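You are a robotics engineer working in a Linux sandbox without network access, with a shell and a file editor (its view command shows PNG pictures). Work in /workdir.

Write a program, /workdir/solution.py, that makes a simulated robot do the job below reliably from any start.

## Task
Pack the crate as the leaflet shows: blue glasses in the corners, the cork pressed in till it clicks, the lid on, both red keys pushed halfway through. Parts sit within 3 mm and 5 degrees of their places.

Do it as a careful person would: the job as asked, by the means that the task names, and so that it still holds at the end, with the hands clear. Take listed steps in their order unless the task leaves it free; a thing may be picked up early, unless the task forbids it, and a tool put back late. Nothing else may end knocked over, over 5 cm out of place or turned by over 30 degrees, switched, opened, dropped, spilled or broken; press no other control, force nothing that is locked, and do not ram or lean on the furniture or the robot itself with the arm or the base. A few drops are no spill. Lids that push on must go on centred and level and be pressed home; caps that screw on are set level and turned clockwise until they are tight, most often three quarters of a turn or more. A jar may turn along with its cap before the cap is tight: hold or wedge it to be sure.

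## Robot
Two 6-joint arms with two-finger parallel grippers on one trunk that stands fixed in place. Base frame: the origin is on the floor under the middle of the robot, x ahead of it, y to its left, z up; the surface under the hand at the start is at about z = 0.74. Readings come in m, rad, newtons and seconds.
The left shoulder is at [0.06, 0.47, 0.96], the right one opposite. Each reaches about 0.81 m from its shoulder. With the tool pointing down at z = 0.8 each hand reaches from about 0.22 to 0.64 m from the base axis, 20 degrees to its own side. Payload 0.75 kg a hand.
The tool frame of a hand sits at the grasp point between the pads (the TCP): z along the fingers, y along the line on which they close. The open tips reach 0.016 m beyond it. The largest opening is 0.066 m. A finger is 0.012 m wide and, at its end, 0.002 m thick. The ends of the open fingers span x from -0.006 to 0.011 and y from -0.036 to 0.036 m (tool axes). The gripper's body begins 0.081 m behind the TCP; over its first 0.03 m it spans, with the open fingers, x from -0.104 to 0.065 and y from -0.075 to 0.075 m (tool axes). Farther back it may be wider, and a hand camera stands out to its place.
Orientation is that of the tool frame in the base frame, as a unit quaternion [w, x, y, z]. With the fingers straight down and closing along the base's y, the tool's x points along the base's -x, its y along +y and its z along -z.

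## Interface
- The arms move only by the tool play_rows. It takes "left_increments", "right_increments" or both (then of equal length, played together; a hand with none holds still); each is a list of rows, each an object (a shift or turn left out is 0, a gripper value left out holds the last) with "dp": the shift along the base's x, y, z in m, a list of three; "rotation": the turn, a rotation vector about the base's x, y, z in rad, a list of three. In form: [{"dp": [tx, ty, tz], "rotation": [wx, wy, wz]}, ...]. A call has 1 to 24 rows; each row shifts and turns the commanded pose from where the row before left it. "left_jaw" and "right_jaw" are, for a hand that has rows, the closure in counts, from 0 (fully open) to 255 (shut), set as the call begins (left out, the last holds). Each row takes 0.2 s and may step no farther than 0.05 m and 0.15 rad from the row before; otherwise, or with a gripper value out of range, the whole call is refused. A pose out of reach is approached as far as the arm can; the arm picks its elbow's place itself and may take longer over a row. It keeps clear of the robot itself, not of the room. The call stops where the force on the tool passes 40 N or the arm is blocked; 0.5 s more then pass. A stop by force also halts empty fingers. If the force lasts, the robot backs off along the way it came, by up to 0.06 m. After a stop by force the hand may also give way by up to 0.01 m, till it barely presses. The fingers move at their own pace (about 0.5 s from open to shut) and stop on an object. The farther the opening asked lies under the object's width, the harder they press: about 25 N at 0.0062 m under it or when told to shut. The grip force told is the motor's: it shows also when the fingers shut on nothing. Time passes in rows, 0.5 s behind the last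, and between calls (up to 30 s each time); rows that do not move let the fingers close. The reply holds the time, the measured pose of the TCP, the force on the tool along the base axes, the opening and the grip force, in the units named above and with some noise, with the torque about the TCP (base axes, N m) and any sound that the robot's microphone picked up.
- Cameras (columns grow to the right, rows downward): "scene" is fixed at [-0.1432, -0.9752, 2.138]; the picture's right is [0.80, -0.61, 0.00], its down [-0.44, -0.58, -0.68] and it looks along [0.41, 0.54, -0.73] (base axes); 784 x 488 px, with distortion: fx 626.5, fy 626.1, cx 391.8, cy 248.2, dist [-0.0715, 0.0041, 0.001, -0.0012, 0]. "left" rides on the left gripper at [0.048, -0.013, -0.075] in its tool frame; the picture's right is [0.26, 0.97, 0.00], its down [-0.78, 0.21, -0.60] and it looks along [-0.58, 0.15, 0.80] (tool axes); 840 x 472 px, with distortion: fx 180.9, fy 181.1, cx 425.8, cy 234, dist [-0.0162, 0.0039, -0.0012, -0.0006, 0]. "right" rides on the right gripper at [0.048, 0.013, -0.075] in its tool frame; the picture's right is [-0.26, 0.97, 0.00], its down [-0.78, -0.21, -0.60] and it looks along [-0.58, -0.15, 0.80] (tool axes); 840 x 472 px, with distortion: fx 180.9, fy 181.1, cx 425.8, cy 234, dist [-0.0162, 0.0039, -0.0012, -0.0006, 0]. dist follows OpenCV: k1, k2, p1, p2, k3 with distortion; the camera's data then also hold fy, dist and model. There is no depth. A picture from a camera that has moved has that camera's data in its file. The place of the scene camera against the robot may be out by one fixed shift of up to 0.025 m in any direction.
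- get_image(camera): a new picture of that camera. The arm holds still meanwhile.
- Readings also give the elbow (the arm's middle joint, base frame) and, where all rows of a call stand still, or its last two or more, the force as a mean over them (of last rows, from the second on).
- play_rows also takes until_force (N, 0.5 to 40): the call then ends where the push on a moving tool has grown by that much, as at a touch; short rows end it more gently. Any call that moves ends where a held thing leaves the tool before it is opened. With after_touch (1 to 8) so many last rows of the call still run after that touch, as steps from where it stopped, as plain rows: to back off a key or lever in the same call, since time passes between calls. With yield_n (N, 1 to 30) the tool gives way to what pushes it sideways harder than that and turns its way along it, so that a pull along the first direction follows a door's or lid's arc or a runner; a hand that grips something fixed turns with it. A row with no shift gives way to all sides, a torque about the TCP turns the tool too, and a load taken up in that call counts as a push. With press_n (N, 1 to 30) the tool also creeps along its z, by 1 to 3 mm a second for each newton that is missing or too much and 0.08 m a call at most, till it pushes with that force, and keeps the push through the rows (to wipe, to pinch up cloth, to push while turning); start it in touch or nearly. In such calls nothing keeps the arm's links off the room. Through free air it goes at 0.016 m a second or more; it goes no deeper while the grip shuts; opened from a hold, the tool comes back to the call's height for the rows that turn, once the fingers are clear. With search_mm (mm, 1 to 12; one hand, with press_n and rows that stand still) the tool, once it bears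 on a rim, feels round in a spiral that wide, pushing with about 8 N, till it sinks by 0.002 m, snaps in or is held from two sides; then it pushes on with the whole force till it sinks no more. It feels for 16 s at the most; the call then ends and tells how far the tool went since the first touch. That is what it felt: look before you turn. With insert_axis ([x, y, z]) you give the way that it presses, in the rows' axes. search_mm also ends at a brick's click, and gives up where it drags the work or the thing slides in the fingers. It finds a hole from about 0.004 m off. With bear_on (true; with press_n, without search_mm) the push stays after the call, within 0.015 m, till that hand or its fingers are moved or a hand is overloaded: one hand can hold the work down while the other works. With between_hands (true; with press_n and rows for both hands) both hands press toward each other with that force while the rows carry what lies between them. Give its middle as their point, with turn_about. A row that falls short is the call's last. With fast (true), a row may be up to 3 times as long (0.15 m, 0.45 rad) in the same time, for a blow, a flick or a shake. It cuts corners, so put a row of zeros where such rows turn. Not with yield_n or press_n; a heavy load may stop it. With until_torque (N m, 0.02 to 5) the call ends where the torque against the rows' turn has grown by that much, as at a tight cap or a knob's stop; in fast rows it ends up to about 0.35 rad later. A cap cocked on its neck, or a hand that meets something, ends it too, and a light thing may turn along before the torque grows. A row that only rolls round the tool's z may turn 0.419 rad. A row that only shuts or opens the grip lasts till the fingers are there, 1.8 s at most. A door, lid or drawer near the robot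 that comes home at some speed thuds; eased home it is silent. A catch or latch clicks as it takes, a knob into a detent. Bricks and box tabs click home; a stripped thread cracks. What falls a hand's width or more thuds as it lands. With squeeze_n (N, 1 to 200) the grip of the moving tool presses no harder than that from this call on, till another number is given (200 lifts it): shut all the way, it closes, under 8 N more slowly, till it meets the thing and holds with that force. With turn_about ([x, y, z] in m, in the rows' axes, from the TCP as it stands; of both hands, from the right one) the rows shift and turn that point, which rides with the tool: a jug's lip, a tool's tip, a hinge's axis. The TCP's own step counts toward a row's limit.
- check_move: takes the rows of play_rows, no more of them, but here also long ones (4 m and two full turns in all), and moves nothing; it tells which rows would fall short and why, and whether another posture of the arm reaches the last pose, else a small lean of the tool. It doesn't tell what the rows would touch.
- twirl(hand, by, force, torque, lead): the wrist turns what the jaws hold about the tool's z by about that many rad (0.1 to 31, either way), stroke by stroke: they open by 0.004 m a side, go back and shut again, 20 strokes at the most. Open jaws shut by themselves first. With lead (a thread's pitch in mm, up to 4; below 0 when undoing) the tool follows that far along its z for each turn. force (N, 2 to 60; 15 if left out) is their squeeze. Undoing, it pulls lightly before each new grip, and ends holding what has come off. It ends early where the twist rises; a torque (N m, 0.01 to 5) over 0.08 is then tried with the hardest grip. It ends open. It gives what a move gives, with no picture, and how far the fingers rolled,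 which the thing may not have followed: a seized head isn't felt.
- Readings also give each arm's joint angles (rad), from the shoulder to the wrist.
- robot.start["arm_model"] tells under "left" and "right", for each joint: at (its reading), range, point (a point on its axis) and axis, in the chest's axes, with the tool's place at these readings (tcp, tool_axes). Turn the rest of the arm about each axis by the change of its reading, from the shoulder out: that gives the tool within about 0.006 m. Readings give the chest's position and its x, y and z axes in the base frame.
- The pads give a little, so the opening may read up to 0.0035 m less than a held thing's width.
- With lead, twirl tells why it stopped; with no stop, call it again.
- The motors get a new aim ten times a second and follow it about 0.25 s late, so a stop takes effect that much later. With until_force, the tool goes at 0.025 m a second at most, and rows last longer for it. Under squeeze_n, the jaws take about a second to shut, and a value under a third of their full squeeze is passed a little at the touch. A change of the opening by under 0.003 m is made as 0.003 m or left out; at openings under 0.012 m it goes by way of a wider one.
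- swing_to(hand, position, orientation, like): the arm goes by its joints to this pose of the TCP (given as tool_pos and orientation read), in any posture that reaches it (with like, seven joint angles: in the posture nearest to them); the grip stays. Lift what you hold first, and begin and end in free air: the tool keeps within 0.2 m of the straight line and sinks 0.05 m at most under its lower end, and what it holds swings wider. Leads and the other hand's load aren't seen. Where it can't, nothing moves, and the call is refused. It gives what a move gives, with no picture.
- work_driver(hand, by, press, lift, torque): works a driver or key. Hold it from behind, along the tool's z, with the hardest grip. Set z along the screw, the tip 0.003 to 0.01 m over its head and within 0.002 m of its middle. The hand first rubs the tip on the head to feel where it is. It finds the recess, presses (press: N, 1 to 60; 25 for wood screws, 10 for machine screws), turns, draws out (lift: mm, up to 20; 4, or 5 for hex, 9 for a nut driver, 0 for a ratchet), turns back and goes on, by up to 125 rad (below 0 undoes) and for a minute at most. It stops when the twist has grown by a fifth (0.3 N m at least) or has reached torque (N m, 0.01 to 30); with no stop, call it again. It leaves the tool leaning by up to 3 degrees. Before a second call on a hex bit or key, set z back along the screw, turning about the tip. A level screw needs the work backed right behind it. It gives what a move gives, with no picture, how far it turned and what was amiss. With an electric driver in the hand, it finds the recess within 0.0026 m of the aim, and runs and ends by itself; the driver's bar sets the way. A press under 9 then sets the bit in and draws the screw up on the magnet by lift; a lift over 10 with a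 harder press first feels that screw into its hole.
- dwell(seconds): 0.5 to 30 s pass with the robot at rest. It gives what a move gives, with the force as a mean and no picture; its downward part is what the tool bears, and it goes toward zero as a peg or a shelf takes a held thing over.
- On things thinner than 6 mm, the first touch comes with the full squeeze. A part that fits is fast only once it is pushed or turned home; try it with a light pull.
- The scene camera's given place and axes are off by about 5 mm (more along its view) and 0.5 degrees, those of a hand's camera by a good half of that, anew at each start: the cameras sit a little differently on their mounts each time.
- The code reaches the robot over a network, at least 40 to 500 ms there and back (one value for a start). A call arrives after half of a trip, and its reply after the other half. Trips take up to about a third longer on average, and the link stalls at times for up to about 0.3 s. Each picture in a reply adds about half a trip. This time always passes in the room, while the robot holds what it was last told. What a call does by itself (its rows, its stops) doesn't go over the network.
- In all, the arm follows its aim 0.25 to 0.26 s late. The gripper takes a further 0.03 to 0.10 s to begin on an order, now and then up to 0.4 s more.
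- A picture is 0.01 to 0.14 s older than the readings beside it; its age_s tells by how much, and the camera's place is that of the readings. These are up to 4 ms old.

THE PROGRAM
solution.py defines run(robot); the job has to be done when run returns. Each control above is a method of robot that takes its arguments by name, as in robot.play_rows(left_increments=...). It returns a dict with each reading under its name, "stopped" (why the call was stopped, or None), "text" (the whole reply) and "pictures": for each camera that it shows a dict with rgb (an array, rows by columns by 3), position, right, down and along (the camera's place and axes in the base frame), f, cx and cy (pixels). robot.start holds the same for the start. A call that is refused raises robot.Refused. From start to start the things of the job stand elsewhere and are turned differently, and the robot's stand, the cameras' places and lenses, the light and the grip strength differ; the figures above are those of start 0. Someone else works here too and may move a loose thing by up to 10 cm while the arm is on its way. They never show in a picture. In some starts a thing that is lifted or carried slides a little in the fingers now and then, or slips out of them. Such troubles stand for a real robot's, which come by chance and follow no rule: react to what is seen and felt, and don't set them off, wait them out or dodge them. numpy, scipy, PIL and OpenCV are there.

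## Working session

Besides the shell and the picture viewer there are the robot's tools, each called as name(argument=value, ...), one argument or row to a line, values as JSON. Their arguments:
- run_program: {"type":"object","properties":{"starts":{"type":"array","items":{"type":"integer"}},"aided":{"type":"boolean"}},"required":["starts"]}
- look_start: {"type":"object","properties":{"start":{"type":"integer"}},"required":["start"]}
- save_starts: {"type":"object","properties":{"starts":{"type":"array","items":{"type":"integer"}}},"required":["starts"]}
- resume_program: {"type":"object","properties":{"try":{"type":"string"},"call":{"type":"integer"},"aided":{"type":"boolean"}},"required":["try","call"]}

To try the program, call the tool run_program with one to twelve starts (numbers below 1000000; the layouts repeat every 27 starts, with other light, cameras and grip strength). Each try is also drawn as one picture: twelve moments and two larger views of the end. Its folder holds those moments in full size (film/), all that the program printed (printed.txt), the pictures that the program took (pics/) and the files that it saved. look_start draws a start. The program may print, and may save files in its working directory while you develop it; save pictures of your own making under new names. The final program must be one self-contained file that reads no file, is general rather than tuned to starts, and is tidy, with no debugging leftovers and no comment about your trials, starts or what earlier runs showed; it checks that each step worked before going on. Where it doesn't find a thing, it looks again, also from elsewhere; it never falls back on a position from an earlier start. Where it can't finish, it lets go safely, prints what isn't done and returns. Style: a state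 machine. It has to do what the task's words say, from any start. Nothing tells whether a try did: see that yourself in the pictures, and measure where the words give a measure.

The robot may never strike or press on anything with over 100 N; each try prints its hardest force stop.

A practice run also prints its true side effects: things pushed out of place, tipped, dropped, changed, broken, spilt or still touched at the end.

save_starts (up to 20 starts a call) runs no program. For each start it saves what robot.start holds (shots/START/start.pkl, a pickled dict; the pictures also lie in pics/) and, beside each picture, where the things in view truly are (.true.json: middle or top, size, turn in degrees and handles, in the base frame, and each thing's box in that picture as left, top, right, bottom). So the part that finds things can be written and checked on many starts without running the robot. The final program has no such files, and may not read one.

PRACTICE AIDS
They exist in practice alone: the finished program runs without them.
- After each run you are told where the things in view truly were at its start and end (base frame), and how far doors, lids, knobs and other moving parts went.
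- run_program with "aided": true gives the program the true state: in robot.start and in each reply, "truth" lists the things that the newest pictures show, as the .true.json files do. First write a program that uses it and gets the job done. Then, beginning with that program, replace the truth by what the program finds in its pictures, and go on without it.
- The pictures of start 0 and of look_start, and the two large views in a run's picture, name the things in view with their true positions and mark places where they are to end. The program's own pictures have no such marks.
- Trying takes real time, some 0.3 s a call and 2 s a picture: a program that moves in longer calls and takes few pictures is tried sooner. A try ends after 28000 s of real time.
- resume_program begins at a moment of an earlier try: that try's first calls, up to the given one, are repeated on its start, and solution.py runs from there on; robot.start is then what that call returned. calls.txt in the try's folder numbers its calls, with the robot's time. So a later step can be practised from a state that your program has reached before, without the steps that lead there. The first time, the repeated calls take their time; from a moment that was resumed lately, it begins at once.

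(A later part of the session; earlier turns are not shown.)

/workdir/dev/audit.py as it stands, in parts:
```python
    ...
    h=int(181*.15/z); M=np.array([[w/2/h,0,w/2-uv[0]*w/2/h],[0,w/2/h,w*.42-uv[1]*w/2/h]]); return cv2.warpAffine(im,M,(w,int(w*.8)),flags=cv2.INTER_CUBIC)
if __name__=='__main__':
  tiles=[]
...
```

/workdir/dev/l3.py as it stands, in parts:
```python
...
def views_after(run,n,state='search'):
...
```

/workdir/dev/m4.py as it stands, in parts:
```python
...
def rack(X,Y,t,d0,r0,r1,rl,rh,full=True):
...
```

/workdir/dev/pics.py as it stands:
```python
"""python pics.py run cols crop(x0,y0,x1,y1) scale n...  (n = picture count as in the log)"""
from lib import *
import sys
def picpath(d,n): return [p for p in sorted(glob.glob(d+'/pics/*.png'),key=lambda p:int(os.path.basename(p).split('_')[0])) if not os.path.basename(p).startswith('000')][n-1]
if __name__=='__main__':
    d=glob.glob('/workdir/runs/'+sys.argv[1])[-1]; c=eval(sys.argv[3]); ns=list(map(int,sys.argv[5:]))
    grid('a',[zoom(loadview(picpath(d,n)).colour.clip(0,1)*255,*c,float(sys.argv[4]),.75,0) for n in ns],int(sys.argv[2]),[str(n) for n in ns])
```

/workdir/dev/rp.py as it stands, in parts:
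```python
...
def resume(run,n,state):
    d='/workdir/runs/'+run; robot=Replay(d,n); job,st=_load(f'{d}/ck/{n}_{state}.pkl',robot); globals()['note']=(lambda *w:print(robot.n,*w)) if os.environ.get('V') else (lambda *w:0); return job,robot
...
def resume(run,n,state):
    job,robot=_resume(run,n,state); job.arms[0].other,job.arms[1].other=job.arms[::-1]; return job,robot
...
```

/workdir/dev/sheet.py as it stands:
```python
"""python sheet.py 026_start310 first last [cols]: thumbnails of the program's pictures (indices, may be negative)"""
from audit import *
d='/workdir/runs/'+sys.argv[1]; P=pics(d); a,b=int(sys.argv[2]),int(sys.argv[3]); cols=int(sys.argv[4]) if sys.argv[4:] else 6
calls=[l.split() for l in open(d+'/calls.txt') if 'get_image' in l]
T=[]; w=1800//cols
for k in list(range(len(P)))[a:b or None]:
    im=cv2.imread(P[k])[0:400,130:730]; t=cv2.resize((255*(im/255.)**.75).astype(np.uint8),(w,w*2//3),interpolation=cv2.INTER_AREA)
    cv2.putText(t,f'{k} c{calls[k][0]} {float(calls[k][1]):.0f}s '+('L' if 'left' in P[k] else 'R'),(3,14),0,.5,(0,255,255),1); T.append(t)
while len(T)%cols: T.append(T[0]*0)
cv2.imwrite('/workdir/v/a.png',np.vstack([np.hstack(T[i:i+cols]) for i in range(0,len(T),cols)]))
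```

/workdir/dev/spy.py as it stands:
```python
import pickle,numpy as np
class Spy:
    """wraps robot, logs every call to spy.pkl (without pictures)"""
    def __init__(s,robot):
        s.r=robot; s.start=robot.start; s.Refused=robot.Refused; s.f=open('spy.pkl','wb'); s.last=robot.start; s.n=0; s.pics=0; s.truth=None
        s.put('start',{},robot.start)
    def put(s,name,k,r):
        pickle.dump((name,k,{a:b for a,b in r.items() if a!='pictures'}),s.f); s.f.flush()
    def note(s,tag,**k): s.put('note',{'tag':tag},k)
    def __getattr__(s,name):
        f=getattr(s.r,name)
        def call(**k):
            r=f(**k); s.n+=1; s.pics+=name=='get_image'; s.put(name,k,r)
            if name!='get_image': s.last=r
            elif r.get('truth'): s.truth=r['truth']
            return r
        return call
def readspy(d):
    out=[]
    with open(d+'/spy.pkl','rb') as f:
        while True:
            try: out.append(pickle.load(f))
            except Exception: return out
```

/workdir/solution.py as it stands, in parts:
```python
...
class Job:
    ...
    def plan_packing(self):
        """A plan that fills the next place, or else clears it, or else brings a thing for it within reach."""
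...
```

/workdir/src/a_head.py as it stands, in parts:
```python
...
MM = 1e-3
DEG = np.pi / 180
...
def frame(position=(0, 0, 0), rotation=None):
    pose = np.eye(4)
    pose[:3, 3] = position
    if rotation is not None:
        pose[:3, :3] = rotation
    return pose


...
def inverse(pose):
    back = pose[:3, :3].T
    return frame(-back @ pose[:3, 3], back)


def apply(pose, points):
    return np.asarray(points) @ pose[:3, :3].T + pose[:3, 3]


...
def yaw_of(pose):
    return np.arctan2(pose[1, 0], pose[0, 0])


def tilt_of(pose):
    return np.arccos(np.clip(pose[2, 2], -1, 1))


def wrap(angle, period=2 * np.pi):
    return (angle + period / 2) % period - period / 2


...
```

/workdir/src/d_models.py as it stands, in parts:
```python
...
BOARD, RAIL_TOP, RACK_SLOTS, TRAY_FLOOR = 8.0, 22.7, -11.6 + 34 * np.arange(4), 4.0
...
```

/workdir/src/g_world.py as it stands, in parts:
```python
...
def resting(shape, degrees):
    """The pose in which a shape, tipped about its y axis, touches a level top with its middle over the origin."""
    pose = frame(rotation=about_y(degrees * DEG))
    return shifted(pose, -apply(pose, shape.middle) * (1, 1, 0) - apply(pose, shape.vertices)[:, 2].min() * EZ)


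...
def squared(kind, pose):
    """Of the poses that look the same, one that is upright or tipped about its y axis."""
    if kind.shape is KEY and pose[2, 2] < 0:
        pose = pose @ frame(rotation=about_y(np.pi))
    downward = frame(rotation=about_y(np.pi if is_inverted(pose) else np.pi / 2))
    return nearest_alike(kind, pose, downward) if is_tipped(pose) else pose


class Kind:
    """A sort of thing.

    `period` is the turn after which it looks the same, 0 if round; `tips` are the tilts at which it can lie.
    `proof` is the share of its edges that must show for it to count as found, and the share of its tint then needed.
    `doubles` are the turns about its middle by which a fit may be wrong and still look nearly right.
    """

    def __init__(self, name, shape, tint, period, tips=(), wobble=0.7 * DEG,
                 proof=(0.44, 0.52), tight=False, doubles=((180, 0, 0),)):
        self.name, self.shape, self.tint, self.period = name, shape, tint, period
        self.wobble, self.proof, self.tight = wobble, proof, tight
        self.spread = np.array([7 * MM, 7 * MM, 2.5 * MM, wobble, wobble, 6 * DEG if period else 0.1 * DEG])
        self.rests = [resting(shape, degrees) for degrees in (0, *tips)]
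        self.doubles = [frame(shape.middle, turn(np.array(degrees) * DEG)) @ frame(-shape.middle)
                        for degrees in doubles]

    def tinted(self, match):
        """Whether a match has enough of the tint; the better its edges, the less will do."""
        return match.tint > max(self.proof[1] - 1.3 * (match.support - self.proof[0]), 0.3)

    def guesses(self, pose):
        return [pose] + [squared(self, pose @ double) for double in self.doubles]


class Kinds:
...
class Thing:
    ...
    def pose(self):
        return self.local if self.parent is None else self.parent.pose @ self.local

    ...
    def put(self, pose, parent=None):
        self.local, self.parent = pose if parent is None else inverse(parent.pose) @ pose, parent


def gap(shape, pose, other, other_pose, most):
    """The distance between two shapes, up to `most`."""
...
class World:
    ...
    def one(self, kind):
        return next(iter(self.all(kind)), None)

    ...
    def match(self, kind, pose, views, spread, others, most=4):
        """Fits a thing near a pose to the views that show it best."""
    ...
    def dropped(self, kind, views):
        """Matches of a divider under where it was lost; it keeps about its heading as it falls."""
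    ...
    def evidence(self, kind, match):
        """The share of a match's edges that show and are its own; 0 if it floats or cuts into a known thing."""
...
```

View /workdir/v/a.png

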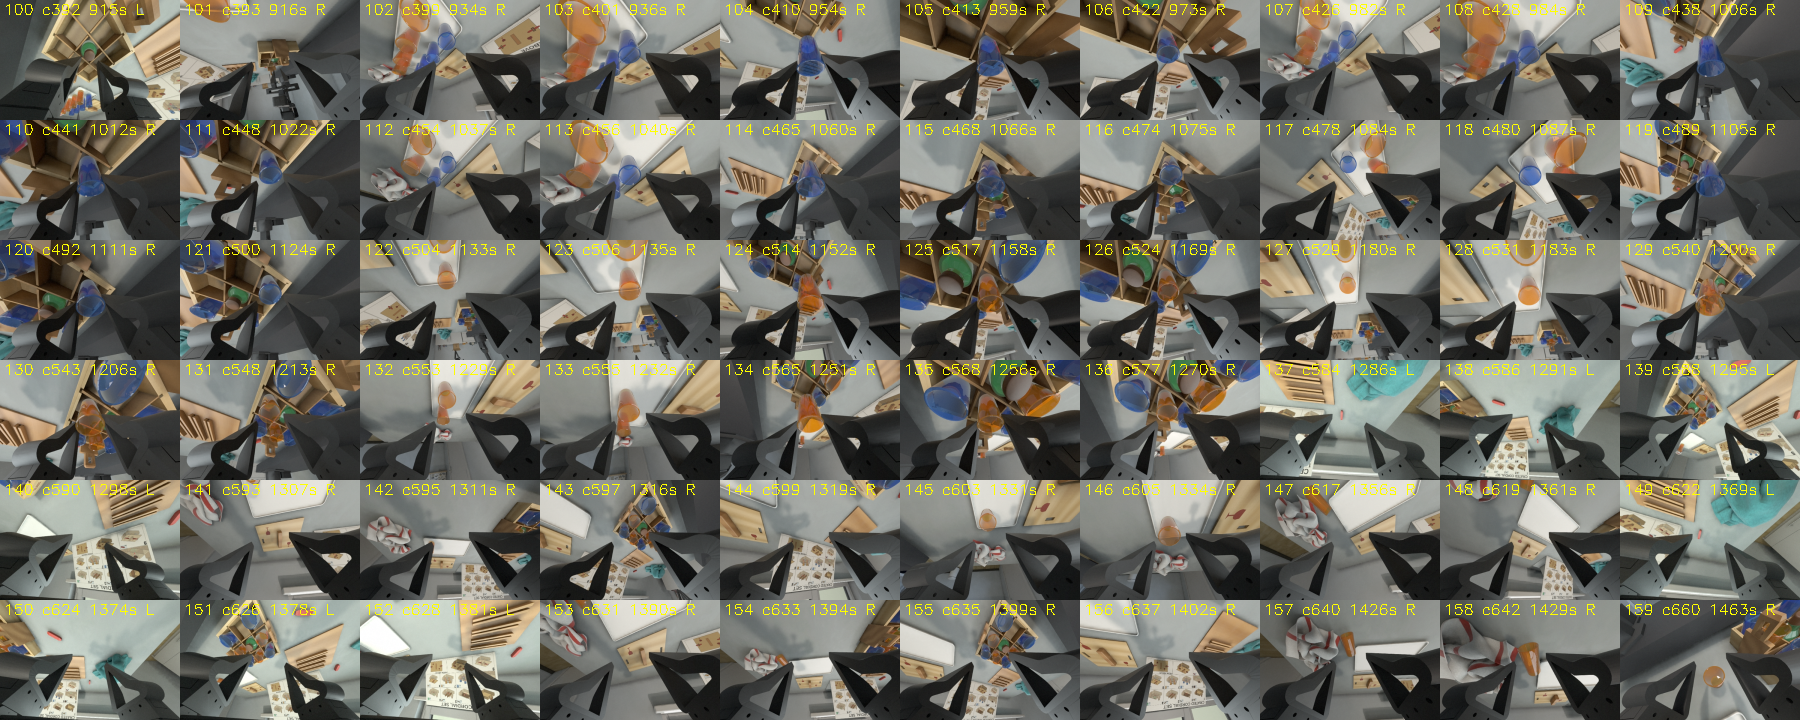

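```bash
cd /workdir/dev; sed -n '/INJECT/,/out of reach/p' ../runs/025_start220/log.txt | cut -c1-170 | head -30; ls ../runs/025_start220/ck | sort -n | head -20 | tr '\n' ' '; cat l4.py; grep -n "RACK\|BOARD\|SLOTS_UP\|def divider" ../src/d_models.py; python pics.py 025_start220 3 150,0,700,330 1.1 27 28 37 38 39 40
```

```text
  77  26  195 INJECT drop divider with its slots up [535.3 285.7 861.2]
  79  26  199 trouble: injected slip
  87  28  214   track rack 0.76 tint 0.99 1096 [-0.8 -0.3 -0.2 -0.2 0.1 0.0]
  87  28  214   track key 0.72 0.68 tint 1.0 36 [0.2 -1.0 1.7 -0.2 0.8 0.1]
 104  36  260   track crate 0.68 tint 0.96 1015 [-0.1 0.0 0.1 0.0 0.2 0.0]
 104  36  260   track rack 0.75 tint 0.99 1918 [0.2 0.0 -0.2 0.1 -0.0 0.1]
 104  36  260   track blue glass 0.66 0.44 tint 0.87 337 [0.3 0.0 -0.3 -0.0 0.1 -0.0]
 104  36  260   track blue glass 0.71 0.48 tint 0.91 300 [-0.0 -0.4 -0.1 0.2 0.3 -0.0]
 104  36  260   track blue glass 0.59 0.48 tint 0.91 308 [1.0 -0.8 -0.3 -0.1 -0.4 -0.0]
 104  36  260   track blue glass 0.6 0.42 tint 0.95 308 [0.3 -0.3 0.4 -0.5 0.6 -0.0]
 104  36  260   track orange glass 0.64 0.47 tint 0.88 413 [-0.2 -0.1 0.5 0.2 0.1 0.0]
 104  36  260   track orange glass 0.64 0.51 tint 0.95 346 [-0.2 0.3 1.3 0.4 -0.4 -0.0]
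 104  36  260   track orange glass 0.55 0.47 tint 0.97 248 [0.7 -0.9 -0.7 -0.5 -0.3 -0.0]
 104  36  260   track orange glass 0.57 0.45 tint 0.98 293 [0.3 -0.1 0.5 -0.4 -0.8 0.0]
 104  36  260   track flask 0.65 0.47 tint 0.95 159 [0.7 -0.9 -0.8 -1.2 -0.8 0.0]
 104  36  260   track key 0.8 0.66 tint 1.0 47 [0.4 -0.5 0.4 -0.5 -0.0 0.4]
 104  36  260   track key 0.67 0.56 tint 0.98 109 [-0.5 -0.1 -1.0 -0.5 -1.0 0.4]
 104  36  260   track cork 0.61 0.62 0.64 0.78 0.51 tint 0.97 97 [-0.4 -0.9 -0.8 -1.0 4.2 0.0]
 104  36  260 found divider with its slots up 0.66 1.0 [511.5 293.7 761.7] 115 False
 104  36  260 take divider with its slots up left 0.3 [567.3 284.9 769.5] lean 0 stretch 0.544 to [343.8 1.0 747.6]
 108  37  289   track rack 0.75 tint 0.84 605 [0.1 0.2 0.3 0.3 -0.1 0.0]
 110  38  292   track rack 0.73 tint 0.78 1304 [0.3 0.1 0.0 0.0 -0.1 -0.0]
 114  38  299   shut [-0.2 -0.1 0.9 0.2 0.1 0.0] opening 1.9 [1.8 -0.6 6.4]
 120  38  317   watcher True [449.5 -99.7 887.0] [-0.5 0.3 -0.8]
 122  40  317   compare 84/93 79/333 85/93 76/330 [0.5 -0.2 -0.5 -0.1 -0.3 -0.0] [0.1 -0.4 0.3 -0.0 -0.4 -0.1] [-0.5 0.7 -0.4 -0.0 0.0 -0.1]
 125  42  321   compare 82/93 80/280 80/87 80/237 [0.1 0.0 0.3 0.0 0.1 0.0] [-0.0 0.3 0.4 -0.1 -0.1 0.0] [-0.5 1.0 -0.6 -0.0 0.2 -0.0]
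 130  42  330   brink [-0.5 0.7 -1.7 0.4 -0.0 0.1] [-1.8 3.1 0.1]
 137  44  337   compare 84/94 78/271 83/80 79/241 [0.0 -0.1 -0.4 0.0 -0.0 -0.0] [-0.1 0.0 0.3 -0.0 -0.0 0.0] [-0.3 0.8 -0.5 0.0 0.3 0.0]
 137  44  337   probe [0.1 -0.1 0.9 0.3 -0.1 0.1] [-2.4 3.3 -0.2]
 138  44  341   seated [0.7 -0.5 0.0 -0.0 0.2 -0.1] [0.5 -2.4 3.8] 1.9
39_choose.pkl 64_choose.pkl 76_carry.pkl 79_recover.pkl 81_search.pkl 104_choose.pkl 115_carry.pkl 122_enter.pkl 140_check.pkl 142_choose.pkl 148_choose.pkl 152_choose.pkl 156_choose.pkl 156_recover.pkl 156_search.pkl 177_choose.pkl 181_choose.pkl 181_recover.pkl 181_search.pkl 200_choose.pkl from l3 import *
for run,n in [(a.split(':')[0],int(a.split(':')[1])) for a in sys.argv[1:]]:
    job,robot,views=views_after(run,n); w=job.world
    for t in w.things: t.astray=False
    n0=cks(run,"search"); n0=[k for k in n0 if k<=n]; j0=[j for j in (resume(run,k,"search")[0] for k in n0) if j.plan and j.plan.thing not in j.world.things]; w.lost={j.plan.thing.kind:j.plan.thing.pose for j in j0[:1]}
    print('==',run,n,len(views),[ (t['name'],t['centre'],t['yaw'],t['tilt']) for t in robot.truth if t['tilt'] not in(0,180)])
    rp.note=lambda *a: a[0]=="found" and print(*a); import lib; lib.note=rp.note
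    t0=time.time(); job.scout.effort=job.troubles
    job.scout.take_stock(views); job.scout.find_missing(job.todo,views); print('missing',{k.name:c for k,c in w.missing(job.todo).items()},round(time.time()-t0))
    job.scout.find_fallen(job.todo,views); print('missing',{k.name:c for k,c in w.missing(job.todo).items()},round(time.time()-t0))
    try:
        job.choose(); p=job.plan; print('PLAN',p.cost,p.arm.hand,p.thing.kind.name,p.thing.middle/MM,p.goal[:3,3]/MM,round(tilt_of(p.goal)/DEG),bool(p.place),round(time.time()-t0))
    except Trouble as e: print('TROUBLE',e)
5:BOARD, RAIL_TOP, RACK_SLOTS, TRAY_FLOOR = 8.0, 22.7, -11.6 + 34 * np.arange(4), 4.0
35:def divider_shape(slots_up):
46:    solids = [box((-103.5, 103.5), (-109, 109), (0, BOARD))]
47:    edges = stack(rectangle(103.5, 109, 0), rectangle(103.5, 109, BOARD))
48:    for x, b in product(RACK_SLOTS, (-1, 1)):
49:        solids.append(box((x + 2.4 * b, x + 8 * b), (-70, 70), (BOARD, RAIL_TOP)))
51:        edges += [((x + 8 * b, -70, BOARD), (x + 8 * b, 70, BOARD))]
84:CRATE, RACK, LID, KEY, LEAFLET = crate_shape(), rack_shape(), lid_shape(), key_shape(), leaflet_shape()
89:SLOTS_UP, SLOTS_DOWN = divider_shape(True), divider_shape(False)Traceback (most recent call last):
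  File "/workdir/dev/pics.py", line 2, in <module>
    from lib import *
  File "/workdir/dev/lib.py", line 8, in <module>
    from sheet import sheet
  File "/workdir/dev/sheet.py", line 3, in <module>
    d='/workdir/runs/'+sys.argv[1]; P=pics(d); a,b=int(sys.argv[2]),int(sys.argv[3]); cols=int(sys.argv[4]) if sys.argv[4:] else 6
                                                                    ~~~^^^^^^^^^^^^^
ValueError: invalid literal for int() with base 10: '150,0,700,330'
```

View /workdir/v/a.png

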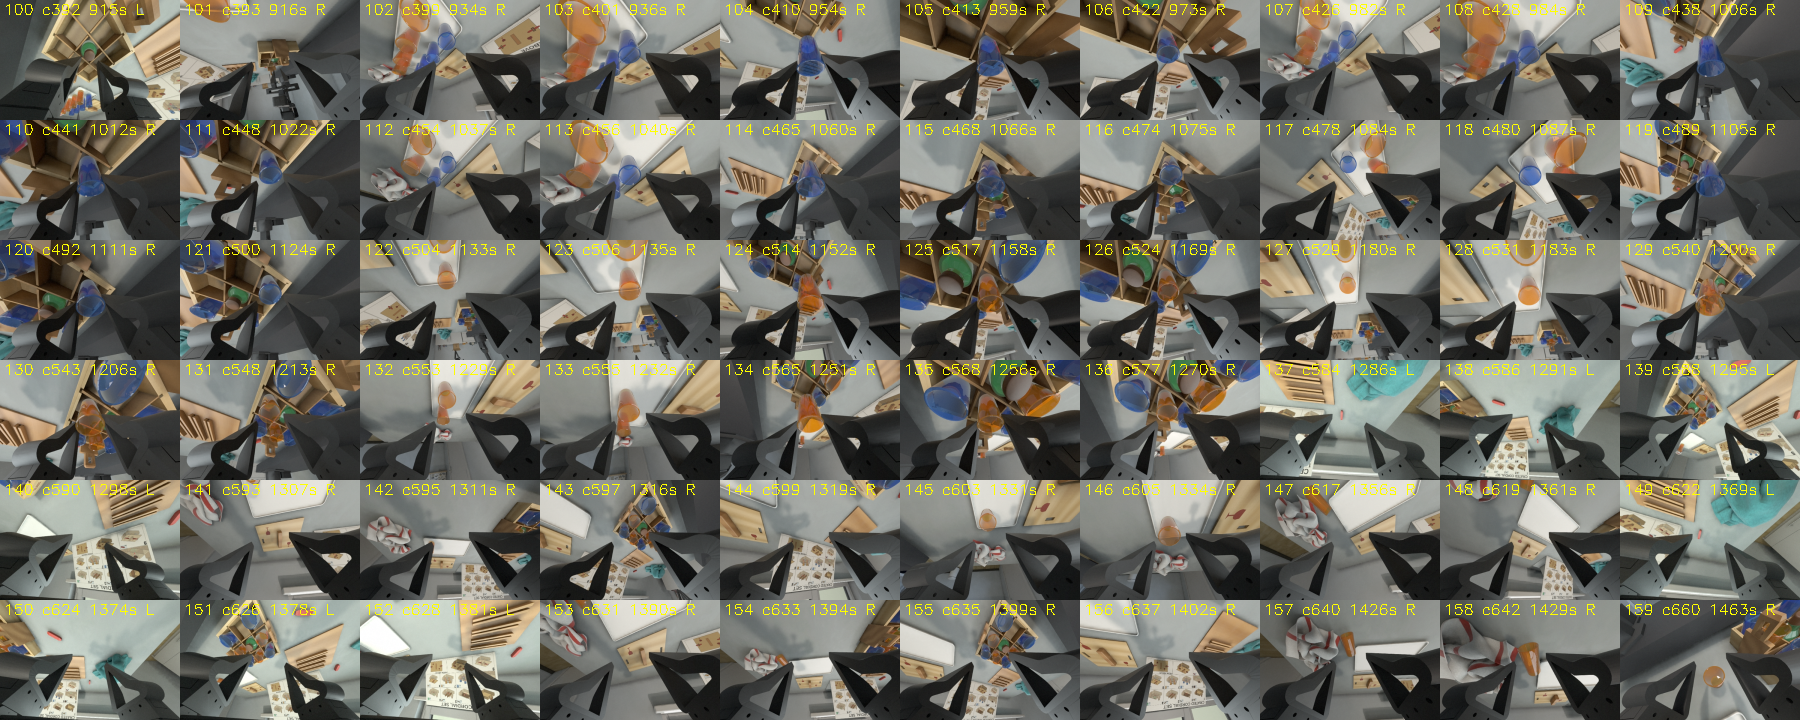

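```bash
cd /workdir/dev; mv sheet.py thumbs.py; sed -i 's/python sheet.py/python thumbs.py/' thumbs.py; find /workdir -name 'sheet*' | head; grep -n "sheet" *.py | grep -v thumbs | cut -c1-200 | head
```

```text
audit.py:1:"""python audit.py RUN [starts]: sheet of the open packed crate (last look before the lid) per start"""
lib.py:8:from sheet import sheet
lib.py:25:def grid(name,ims,cols,labels=None): sheet([np.ascontiguousarray(i[:,:,::-1]) for i in ims],cols,f'/workdir/v/{name}.png',1.0,labels)
```

```bash
cd /workdir/dev; cat > sheet.py <<'E'
import numpy as np,cv2
def sheet(ims,cols,path,scale=1.0,labels=None):
    T=[cv2.resize(np.ascontiguousarray(i.astype(np.uint8)),None,fx=scale,fy=scale) for i in ims]
    h,w=max(t.shape[0] for t in T),max(t.shape[1] for t in T); T=[np.pad(t,((0,h-t.shape[0]),(0,w-t.shape[1]),(0,0))) for t in T]
    for t,l in zip(T,labels or []): cv2.putText(t,l,(3,14),0,.5,(0,255,255),1)
    T+=[T[0]*0]*(-len(T)%cols)
    cv2.imwrite(path,np.vstack([np.hstack(T[i:i+cols]) for i in range(0,len(T),cols)]))
E
python pics.py 025_start220 3 200,0,680,300 1.15 27 28 37 
```

```text
(no output)
```

View /workdir/v/a.png

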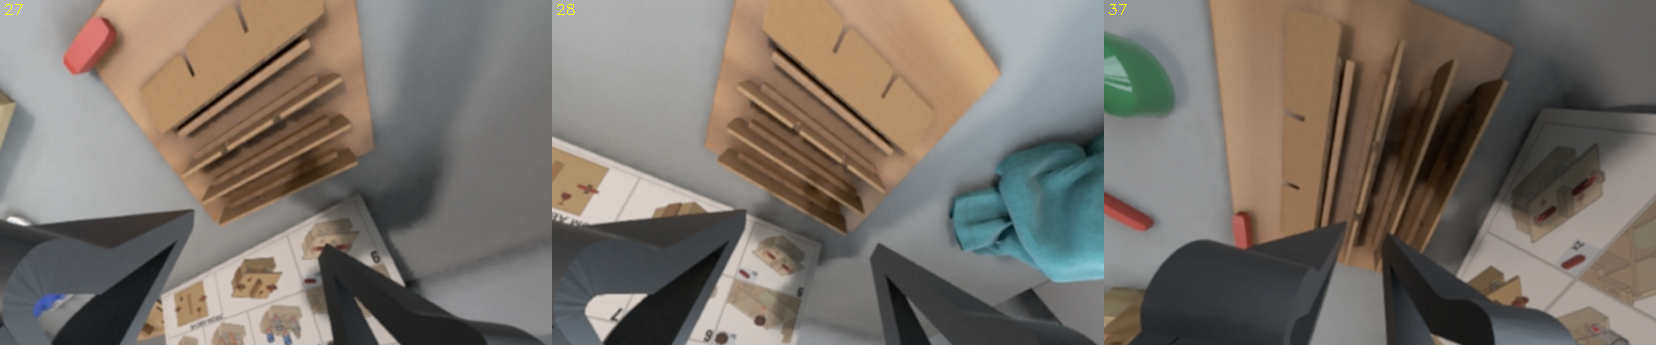

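```bash
cd /workdir/dev; sed -n '/^def gap/,/^def [a-z]*(/p' ../src/b_shape.py | head -32; sed -n 35,56p ../src/d_models.py; grep -n "^PAD\|def fingers" -A9 ../src/d_models.py | head -30; sed -n '/def dropped/,/return/p;/^def is_tipped/,/return/p;/^def squared/,/^$/p;/def under/,/^$/p;/def forget/,/^$/p' ../src/g_world.py; sed -n '/^def resume/,/return/p' rp.py
```

```text
def divider_shape(slots_up):
    """Origin under its middle; it runs along its y axis."""
    half = [(23.8, 42), (25.7, 35), (25.7, 20.5), (29.3, 20.5), (29.3, 35), (31.2, 42),
            (81.5, 42), (84, 35), (84, 7), (81.5, 0)]
    profile = [(y, z if slots_up else 42 - z) for y, z in half + [(-y, z) for y, z in half[::-1]]]
    faces = [[(x, y, z) for y, z in profile] for x in (-1.5, 1.5)]
    return Shape([faces[0] + faces[1]], loop(faces[0]) + loop(faces[1]))


def rack_shape():
    """Origin under the middle of its board; the rails run along its y axis."""
    solids = [box((-103.5, 103.5), (-109, 109), (0, BOARD))]
    edges = stack(rectangle(103.5, 109, 0), rectangle(103.5, 109, BOARD))
    for x, b in product(RACK_SLOTS, (-1, 1)):
        solids.append(box((x + 2.4 * b, x + 8 * b), (-70, 70), (BOARD, RAIL_TOP)))
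        edges += loop(rectangle(2.8, 70, RAIL_TOP, (x + 5.2 * b, 0)))
        edges += [((x + 8 * b, -70, BOARD), (x + 8 * b, 70, BOARD))]
    return Shape(solids, edges)


def lid_shape():
    """Origin under its middle; the slots lie on its y axis."""
108:PAD = np.array([5, 0, 12]) * MM
109-HAND_BODY = Shape([
110-    box((-24, 18), (-76, 76), (-98, -70)), box((-42, 31), (-25, 25), (-145, -90)), box((18, 66), (-24, 24), (-94, -71)),
111-    [*box((-112, -42), (-23, 23), (-140,)), *box((-112,), (23, -23), (-100,)), *box((-100, -58), (-23, 23), (-94,))],
112-    box((-36, 36), (-36, 36), (-225, -145))])
113-
114-
115-def both_fingers(points, opening):
116-    """The points of the finger on the +y side, and their mirror image, at an opening in metres."""
117-    points = np.asarray(points, float) + (0, opening / MM / 2, 0)
--
129:def fingers(millimetres):
130-    """Both fingers at an opening, as solids."""
131-    return Shape(both_fingers(BLADE, millimetres * MM) + both_fingers(KNUCKLE, millimetres * MM))
132-
133-
134-def marked_fingers(opening):
135-    """Both fingers at an opening, with the marks by which the camera's mounting is measured."""
136-    solids = both_fingers(KNUCKLE * (0.95, 1, 1), opening)
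137-    solids += both_fingers(box((-17, 19), (8.6, 25), (-70, -60)), opening)
138-    return Shape(solids, np.concatenate(both_fingers(finger_marks(), opening)))
def is_tipped(pose):
    return bool(tilt_of(pose) > 25 * DEG)
def squared(kind, pose):
    """Of the poses that look the same, one that is upright or tipped about its y axis."""
    if kind.shape is KEY and pose[2, 2] < 0:
        pose = pose @ frame(rotation=about_y(np.pi))
    downward = frame(rotation=about_y(np.pi if is_inverted(pose) else np.pi / 2))
    return nearest_alike(kind, pose, downward) if is_tipped(pose) else pose

    def forget(self, thing):
        thing.put(thing.pose)
        self.lost[thing.kind] = thing.pose
        self.things.remove(thing)

    def under(self, point):
        """The crate or the rack, if a point lies over it."""
        return next((base for base in self.all(Kinds.crate, Kinds.rack)
                     if (abs(apply(inverse(base.pose), point)[:2]) < base.shape.high[:2]).all()), None)

    def dropped(self, kind, views):
        """Matches of a divider under where it was lost; it keeps about its heading as it falls."""
        pose, matches, spread = self.lost[kind], [], np.array([12 * MM, 12 * MM, 5 * MM, 8 * DEG, 8 * DEG, 8 * DEG])
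        below = flat(*apply(pose, kind.shape.middle)[:2], 0, np.arctan2(-pose[0, 1], pose[1, 1]))
        for across, degrees in product(np.arange(-48, 49, 16) * MM, (0, 35, -35, 65, -65, 90, -90, 115, -115)):
            spot = below @ frame((across, 0, 0))
            level = self.ground(spot[:3, 3])
            level -= 0.02 * (level > TABLE + 0.03 and abs(degrees) < 45)
            guess = shifted(spot, level * EZ) @ resting(kind.shape, degrees)
            matches.append(self.match(kind, guess, views, spread, self.things))
        matches = sorted(matches, key=lambda match: match.support + self.evidence(kind, match))[-6:]
        for factor in (0.8, 0.4):
            matches = [max(match, self.match(kind, match.pose, views, factor * spread, self.things), key=merit)
                       for match in matches]
        return matches
def resume(run,n,state):
    d='/workdir/runs/'+run; robot=Replay(d,n); job,st=_load(f'{d}/ck/{n}_{state}.pkl',robot); globals()['note']=(lambda *w:print(robot.n,*w)) if os.environ.get('V') else (lambda *w:0); return job,robot
def resume(run,n,state):
    job,robot=_resume(run,n,state); job.arms[0].other,job.arms[1].other=job.arms[::-1]; return job,robot
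```

```bash
cd /workdir/dev; grep -n "def gap" -A22 ../src/*.py | cut -d- -f3- | cut -c1-130; grep -n "def resting" -A7 ../src/*.py | cut -d- -f3-; sed -n 104,108p ../src/d_models.py; cat > k1.py <<'E'
from rp import *
import time
job,robot=resume('025_start220',156,'choose'); w=job.world
d=[t for t in w.things if t.kind is Kinds.slots_up and not t.place][0]; rack=w.one(Kinds.rack)
print(d.parent is rack, (inverse(rack.pose)@d.pose).round(3)[:3], apply(inverse(rack.pose)@d.pose,d.shape.vertices).min(0)/MM,apply(inverse(rack.pose)@d.pose,d.shape.vertices).max(0)/MM)
def trial(name,local):
    d.put(squared(d.kind,rack.pose@local),rack); t0=time.time()
    try: p=job.plan_packing(); print(name,'PLAN %.1f'%p.cost,p.arm.hand,p.thing.kind.name,(inverse(rack.pose)@p.thing.pose@p.grasp.pose)[:3,3].round(3),round(p.grasp.opening/MM),p.goal[:3,3].round(3),round(time.time()-t0))
    except Trouble as e: print(name,e,round(time.time()-t0))
if __name__=='__main__':
  trial('as found',inverse(rack.pose)@d.pose)
  for x in(-45,-55,-80):
    trial(f'flat {x}',frame((x*MM,0,BOARD*MM))@resting(d.shape,90))
E
python k1.py
```

```text
../src/g_world.py:107:def gap(shape, pose, other, other_pose, most):
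    """The distance between two shapes, up to `most`."""
    between = inverse(pose) @ other_pose
    if size(apply(between, other.middle) - shape.middle) < shape.radius + other.radius + most:
        for solid, points in ((shape, apply(between, other.wire)), (other, apply(inverse(between), shape.wire))):
            points = points[((points > solid.low - most) & (points < solid.high + most)).all(1)]
            if len(points):
                most = min(most, solid.distance(points).min())
    return most


def foot(shape, pose):
    """The height of a shape's lowest point."""
    return apply(pose, shape.vertices)[:, 2].min()


def shown(view, shape, pose, others):
    """The share of a shape that a view shows."""
    return view.shows(apply(inverse(view.pose) @ pose, shape.cloud[0]), in_view(view, others)).mean()


def in_view(view, things):
    """Things as shapes with poses in a camera's axes."""
../src/g_world.py:8:def resting(shape, degrees):
    """The pose in which a shape, tipped about its y axis, touches a level top with its middle over the origin."""
    pose = frame(rotation=about_y(degrees * DEG))
    return shifted(pose, -apply(pose, shape.middle) * (1, 1, 0) - apply(pose, shape.vertices)[:, 2].min() * EZ)


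def is_tipped(pose):
    return bool(tilt_of(pose) > 25 * DEG)
KNUCKLE = np.array([(24 + 6.5 * np.cos(a), y, -52.5 + 7 * np.sin(a))
                    for a in np.arange(10) * np.pi / 5 for y in (7, 26.5)])
BLADE = np.array([*box((-1.5, 11), (0, 2), (15.5,)), (21.5, 5, -38), (21.5, 25, -38), (-26, 6, -50),
                  *box((-32,), (9, 26), (-52,)), *box((-22, 21), (8, 26), (-72,))])
PAD = np.array([5, 0, 12]) * MM
True [[ 0.49 -0.03 -0.87 -0.02]
 [-0.09 -1.   -0.01  0.  ]
 [-0.87  0.09 -0.49  0.03]] [-56.99 -82.33  -2.11] [-13.42  85.58  34.97]
as found the divider with its slots up is out of reach 1
flat -45 the divider with its slots up is out of reach 1
flat -55 the divider with its slots up is out of reach 1
flat -80 PLAN 8.6 left key [-0.09 -0.1   0.03] 32 [0.27 0.32 0.75] 2
```

```bash
cd /workdir/dev; cat > f2.py <<'E'
import glob,os,re,numpy as np
from spy import readspy
tot=0
for d in sorted(glob.glob('/workdir/runs/0[12]*')):
    if not os.path.exists(d+'/log.txt'): continue
    T=open(d+'/log.txt').read()
    if 'INJECT' in T: continue
    tot+=T.count(' shut ')
    take=None;ls=T.split('\n')
    for i,l in enumerate(ls):
        if ' take ' in l: take=l
        if ' shut ' in l: shut=int(l.split()[0])
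        if 'left the tool' in l or 'slipped' in l:
            n=int(l.split()[0]); z=''
            try:
                L=[x for x in readspy(d) if x[0]!='note']; h='left' if 'left' in take.split('[')[0] else 'right'
                off=int(ls[0].split()[0])-0
                z=(np.array(L[n-1][2][h+'_tool_pos'])-L[shut-1][2][h+'_tool_pos']).round(3)
            except Exception as e: z='?'
            print(d[-13:],' '.join(take.split('[')[0].split()[4:-2]),'calls after shut',n-shut,z,[' '.join(x.split()[3:])[:70] for x in ls[i:i+40] if ' found ' in x][:1])
print(tot)
E
python f2.py | cut -c1-220
```

```text
s/017_start43 orange glass calls after shut 2 [-0.001  0.001  0.025] ['found orange glass 0.61 0.93 [478.8 -71.3 778.1] 1']
s/017_start43 orange glass calls after shut 1 [ 0. -0. -0.] ['found orange glass 0.54 0.92 [337.6 -210.0 774.4] 1']
s/017_start43 blue glass calls after shut 1 [ 0.001 -0.    -0.   ] ['found blue glass 0.6 0.64 [248.9 -62.1 782.3] 1']
s/017_start46 divider with its slots down calls after shut 4 [0.007 0.003 0.132] ['found blue glass 0.59 0.72 [547.0 -330.5 775.5] 2']
s/017_start51 blue glass calls after shut 2 [-0.    -0.     0.022] ['found key 0.73 0.99 [330.1 -199.2 746.3] 2']
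s/017_start51 blue glass calls after shut 2 [0.    0.002 0.024] ['found key 0.73 0.99 [330.1 -199.2 746.3] 2']
s/019_start54 orange glass calls after shut 3 [0.    0.001 0.065] ['found orange glass 0.58 0.65 [314.7 -51.0 783.8] 0']
s/019_start54 lid calls after shut 2 [-0.004 -0.003  0.012] ['found lid 0.65 0.98 [722.7 -227.8 760.3] 1']
s/019_start66 orange glass calls after shut 2 [ 0.    -0.     0.041] ['found orange glass 0.64 0.53 [312.2 49.3 784.1] 1']
s/019_start67 key calls after shut 2 [ 0.001 -0.001  0.025] ['found key 0.72 0.98 [377.6 116.6 747.6] 1']
s/019_start67 orange glass calls after shut 1 [-0. -0. -0.] ['found orange glass 0.6 0.52 [316.5 -57.3 781.3] 1']
s/019_start71 cork calls after shut 4 [ 0.001 -0.001  0.131] ['found cork 0.69 0.8 [447.9 123.1 749.6] 178']
/021_start133 lid calls after shut 1 [ 0. -0. -0.] ['found lid 0.75 0.99 [700.0 -203.6 755.8] 1']
/024_start190 flask calls after shut 2 [-0.003  0.006  0.024] ['found key 0.81 1.0 [317.5 201.0 748.9] 1 False']
1227
```

```bash
cd /workdir/dev; grep -H -A40 "INJECT drop div" ../runs/02[0-5]*/log.txt ../runs/01*/log.txt | grep -E "INJECT|found div|END|out of reach" | cut -c9-150 | awk '!s[$1 $5 $6 $7]++' | head -30; cat l3.py | head -20; sed -n '/    def match/,/^$/p;/    def evidence/,/^$/p;/    def ground/,/^$/p;/^def merit/,/^$/p;/    def guesses/,/^$/p' ../src/g_world.py
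```

```text
022_start173/log.txt: 102  29  246 INJECT drop divider with its slots up [520.1 224.8 918.3]
022_start173/log.txt- 112  31  264 found divider with its slots up 0.6 1.0 [538.6 300.0 767.3] 3
022_start175/log.txt: 144  39  296 INJECT drop divider with its slots up [304.4 -0.2 917.0]
022_start175/log.txt- 158  43  323 found divider with its slots up 0.62 1.0 [307.5 -0.4 771.8] 1
022_start176/log.txt:  79  26  177 INJECT drop divider with its slots up [526.2 292.1 916.7]
022_start176/log.txt-  88  28  192 found divider with its slots up 0.65 1.0 [523.7 306.7 768.4] 1
025_start220/log.txt:  77  26  195 INJECT drop divider with its slots up [535.3 285.7 861.2]
025_start220/log.txt- 104  36  260 found divider with its slots up 0.66 1.0 [511.5 293.7 761.7] 115 False
025_start220/log.txt- 156  49  382 trouble: the divider with its slots up is out of reach
025_start221/log.txt: 170  54  342 INJECT drop divider with its slots down [600.0 312.2 884.2]
025_start221/log.txt- 180  56  359 found divider with its slots down 0.78 1.0 [599.3 311.1 783.3] 1 False
025_start221/log.txt- 220  66  437 END cpu 47.79024065 MB 327
025_start222/log.txt: 137  39  310 INJECT drop divider with its slots up [472.7 89.6 917.4]
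025_start222/log.txt- 151  43  341 found divider with its slots up 0.8 1.0 [472.9 93.0 760.7] 0 False
025_start222/log.txt- 191  53  430 END cpu 46.433916145 MB 317
025_start224/log.txt: 151  46  310 INJECT drop divider with its slots down [331.6 -15.4 927.0]
025_start224/log.txt- 166  50  342 found divider with its slots down 0.78 1.0 [329.5 -13.7 811.7] 1 False
025_start224/log.txt- 206  60  426 END cpu 51.00691277 MB 314
025_start225/log.txt:  80  26  198 INJECT drop divider with its slots up [357.6 9.8 916.4]
025_start225/log.txt-  94  30  229 found divider with its slots up 0.74 1.0 [357.9 6.8 790.9] 16 False
018_start62/log.txt:  78  26  170 INJECT drop divider with its slots up [516.4 215.5 918.0]
018_start62/log.txt-  87  28  184 found divider with its slots up 0.82 1.0 [331.4 -48.7 813.5] 118
from rp import *
import rp,sys
np.set_printoptions(precision=1,suppress=True,linewidth=200)
def views_after(run,n,state='search'):
    job,robot=resume(run,n,state); views=[]
    for a in job.arms: a.gentle=False
    L=robot.L; i=n-robot.off+1
    nxt=min([int(os.path.basename(p).split('_')[0]) for p in glob.glob(f'/workdir/runs/{run}/ck/*.pkl') if int(os.path.basename(p).split('_')[0])>n]+[10**6])
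    while robot.n<nxt and i<len(L):
        nm,k,r=L[i]; i+=1
        if nm=='get_image': views.append(job.pilot.look(job.arms[HANDS.index(k['camera'])]))
        else:
            robot.n+=1
            for a in job.arms:
                if a.hand+'_tool_pos' in r: a._read(r)
    return job,robot,views
if __name__=='__main__':
  for run,n in (('017_start51',400),('017_start51',517),('017_start51',539),('017_start51',579),('017_start46',190)):
    job,robot,views=views_after(run,n); w=job.world
    w.things=[t for t in w.things if not isinstance(t.parent,Arm)]
    def guesses(self, pose):
        return [pose] + [squared(self, pose @ double) for double in self.doubles]

def merit(match):
    return match.support * min(match.tint + 0.3, 1) + 0.25 * match.paleness

    def ground(self, point):
        """The height at which a thing comes to rest when it falls at a point."""
        base = self.under(point)
        return TABLE + (0 if base is None else BOARD if base.kind is Kinds.rack else WALL_TOP) * MM

    def match(self, kind, pose, views, spread, others, most=4):
        """Fits a thing near a pose to the views that show it best."""
        centre = frame(apply(pose, kind.shape.middle))
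        sights = []
        for view in views:
            back, share = inverse(view.pose), shown(view, kind.shape, pose, others)
            if share > 0.15:
                sight = view, kind.shape, back @ centre, inverse(centre) @ pose, in_view(view, others)
                sights.append((share / size(centre[:3, 3] - view.pose[:3, 3]) ** 2, sight))
        sights = [sight for _, sight in sorted(sights, key=lambda entry: -entry[0])[:most]]
        if not sights:
            return Match(pose, 0.0, 0.0, 0, [], 0.0, [])
        fit = refit(sights, 1.5 * spread, hunt(sights, spread, kind.tint, 300)[[0, 6]], (4, 2.5, 2))
        pose = centre @ nudge(fit.x) @ inverse(centre) @ pose
        tint, sights = 1.0, [(view, outer @ nudge(fit.x) @ inner, around) for view, _, outer, inner, around in sights]
        if kind.tint:
            patches = [(Patch(view, kind.shape, kind.tint, seen, around), seen) for view, seen, around in sights]
            tint = np.average([patch.means(seen[None])[0][0] for patch, seen in patches],
                              weights=[patch.share + 1e-6 for patch, _ in patches])
        pale = paleness(*sights[0]) if kind.shape is CORK and tilt_of(pose) > 135 * DEG else 0.0
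        return Match(pose, fit.support, tint, fit.count, [view for view, _, _ in sights], pale, fit.supports)

    def evidence(self, kind, match):
        """The share of a match's edges that show and are its own; 0 if it floats or cuts into a known thing."""
        gaps = [gap(kind.shape, match.pose, other.shape, other.pose, 0.02) for other in self.things]
        space = min(foot(kind.shape, match.pose) - TABLE, *gaps)
        if not (match.views and -6 * MM < space < 10 * MM):
            return 0.0
        return np.mean([novelty(view, kind.shape, inverse(view.pose) @ match.pose, in_view(view, self.things))
                        for view in match.views[:2]])
```

```bash
cd /workdir/dev; cat > k2.py <<'E'
from l3 import *
job,robot,views=views_after('025_start220',81); w=job.world; rack=w.one(Kinds.rack); kind=Kinds.slots_up
print(len(views),[(t['name'],t['centre'],t['yaw'],t['tilt']) for t in robot.truth if 'divider' in t['name']], rack.pose[:3,3],yaw_of(rack.pose)/DEG)
def show(name,m):
    l=inverse(rack.pose)@m.pose
    print(name,'sup %.2f ev %.2f'%(m.support,w.evidence(kind,m)),m.count,apply(m.pose,kind.shape.middle)/MM,'local',apply(l,kind.shape.middle)/MM,'tilt %.0f yaw %.0f'%(tilt_of(l)/DEG,wrap(np.arctan2(-l[0,1],l[1,1]),np.pi)/DEG),'gap %.1f'%(gap(kind.shape,m.pose,rack.shape,rack.pose,.02)/MM))
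t0=time.time()
for m in w.dropped(kind,views): show('dropped',m)
print(time.time()-t0)
for deg in(-110,-115):
  g=rack.pose@frame((-38*MM,5*MM,BOARD*MM))@resting(kind.shape,deg)
  show('true?',w.match(kind,g,views,np.array([4*MM,6*MM,2*MM,2*DEG,4*DEG,4*DEG]),w.things))
E
python k2.py
```

```text
10 [('card divider', [0.503, 0.295, 0.758], -98.0, 114), ('card divider', [0.56, 0.286, 0.769], -98.0, 0), ('card divider', [0.593, 0.282, 0.769], -98.0, 180), ('card divider', [0.627, 0.277, 0.769], -98.0, 180)] [0.5 0.3 0.7] -7.950248637108498
dropped sup 0.66 ev 0.62 303 [511.4 293.7 761.6] local [-34.8   0.7  20.9] tilt 115 yaw -0 gap 0.4
dropped sup 0.66 ev 0.62 302 [511.5 293.7 761.5] local [-34.8   0.7  20.7] tilt 115 yaw -0 gap 0.1
dropped sup 0.66 ev 0.62 303 [511.5 293.7 761.6] local [-34.8   0.7  20.8] tilt 115 yaw -0 gap 0.5
dropped sup 0.66 ev 0.62 303 [511.5 293.7 761.6] local [-34.8   0.7  20.9] tilt 115 yaw -0 gap 0.5
dropped sup 0.66 ev 0.62 302 [511.5 293.7 761.7] local [-34.7   0.7  20.9] tilt 115 yaw -0 gap 0.3
dropped sup 0.66 ev 0.71 140 [564.8 291.9 747.6] local [18.3  6.4  6.7] tilt 79 yaw -0 gap -4.0
8.984072923660278
true? sup 0.66 ev 0.62 302 [511.5 293.7 761.4] local [-34.7   0.7  20.7] tilt 115 yaw -0 gap 0.2
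true? sup 0.66 ev 0.62 302 [511.5 293.7 761.5] local [-34.8   0.7  20.7] tilt 115 yaw -0 gap 0.5
```

```bash
cd /workdir/dev; awk '$1>=142 && $1<=156' ../runs/025_start220/log.txt | cut -c1-190; grep -n "divider" ../src/g_world.py | cut -c1-200 | head -5; python pics.py 025_start220 3 200,0,680,300 1.15 47 48 49
```

```text
 142  46  345   compare 83/144 72/275 66/69 78/247 [0.3 0.0 1.0 0.1 0.0 -0.1] [0.1 -0.4 -0.3 0.0 0.0 -0.0] [-0.2 1.1 -1.1 0.1 0.3 0.0]
 142  46  345   check0 divider with its slots up True [0.1 0.4 1.3 0.0 0.0 -0.1]
 142  46  345   check divider with its slots up True [0.1 0.4 1.3 0.0 0.0 -0.1]
 142  46  345   TRUE card divider [28.0 -1.0 29.0] yaw 0.0 tilt 0 crate [6.7 -0.8 0.2]
 142  46  345 take divider with its slots up left 6.9 [511.8 293.9 762.0] lean 25 stretch 0.415 to [420.0 14.8 911.1]
 148  47  363   track divider with its slots up 0.75 0.58 tint 1.0 83 [-4.0 1.4 -0.6 -8.9 -0.5 -4.5]
 148  47  363 take divider with its slots up left 5.4 [508.1 295.3 760.9] lean 34 stretch 0.384 to [420.0 14.8 911.1]
 152  48  370   track divider with its slots up 0.65 0.56 tint 1.0 67 [0.7 0.5 -0.1 -4.4 -2.2 -2.0]
 152  48  370 take divider with its slots up left 8.8 [509.3 295.7 759.9] lean 30 stretch 0.396 to [420.0 14.8 911.1]
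 156  49  382   track divider with its slots up 0.76 0.68 tint 1.0 86 [1.6 -0.9 -2.7 9.1 -1.2 5.4]
 156  49  382 trouble: the divider with its slots up is out of reach
67:    slots_up = Kind("divider with its slots up", SLOTS_UP, None, np.pi, [45, 90], 2 * DEG, (0.63, 0), tight=True)
68:    slots_down = Kind("divider with its slots down", SLOTS_DOWN, None, np.pi, [45, 90], 2 * DEG, (0.63, 0), tight=True)
309:        """Matches of a divider under where it was lost; it keeps about its heading as it falls."""
```

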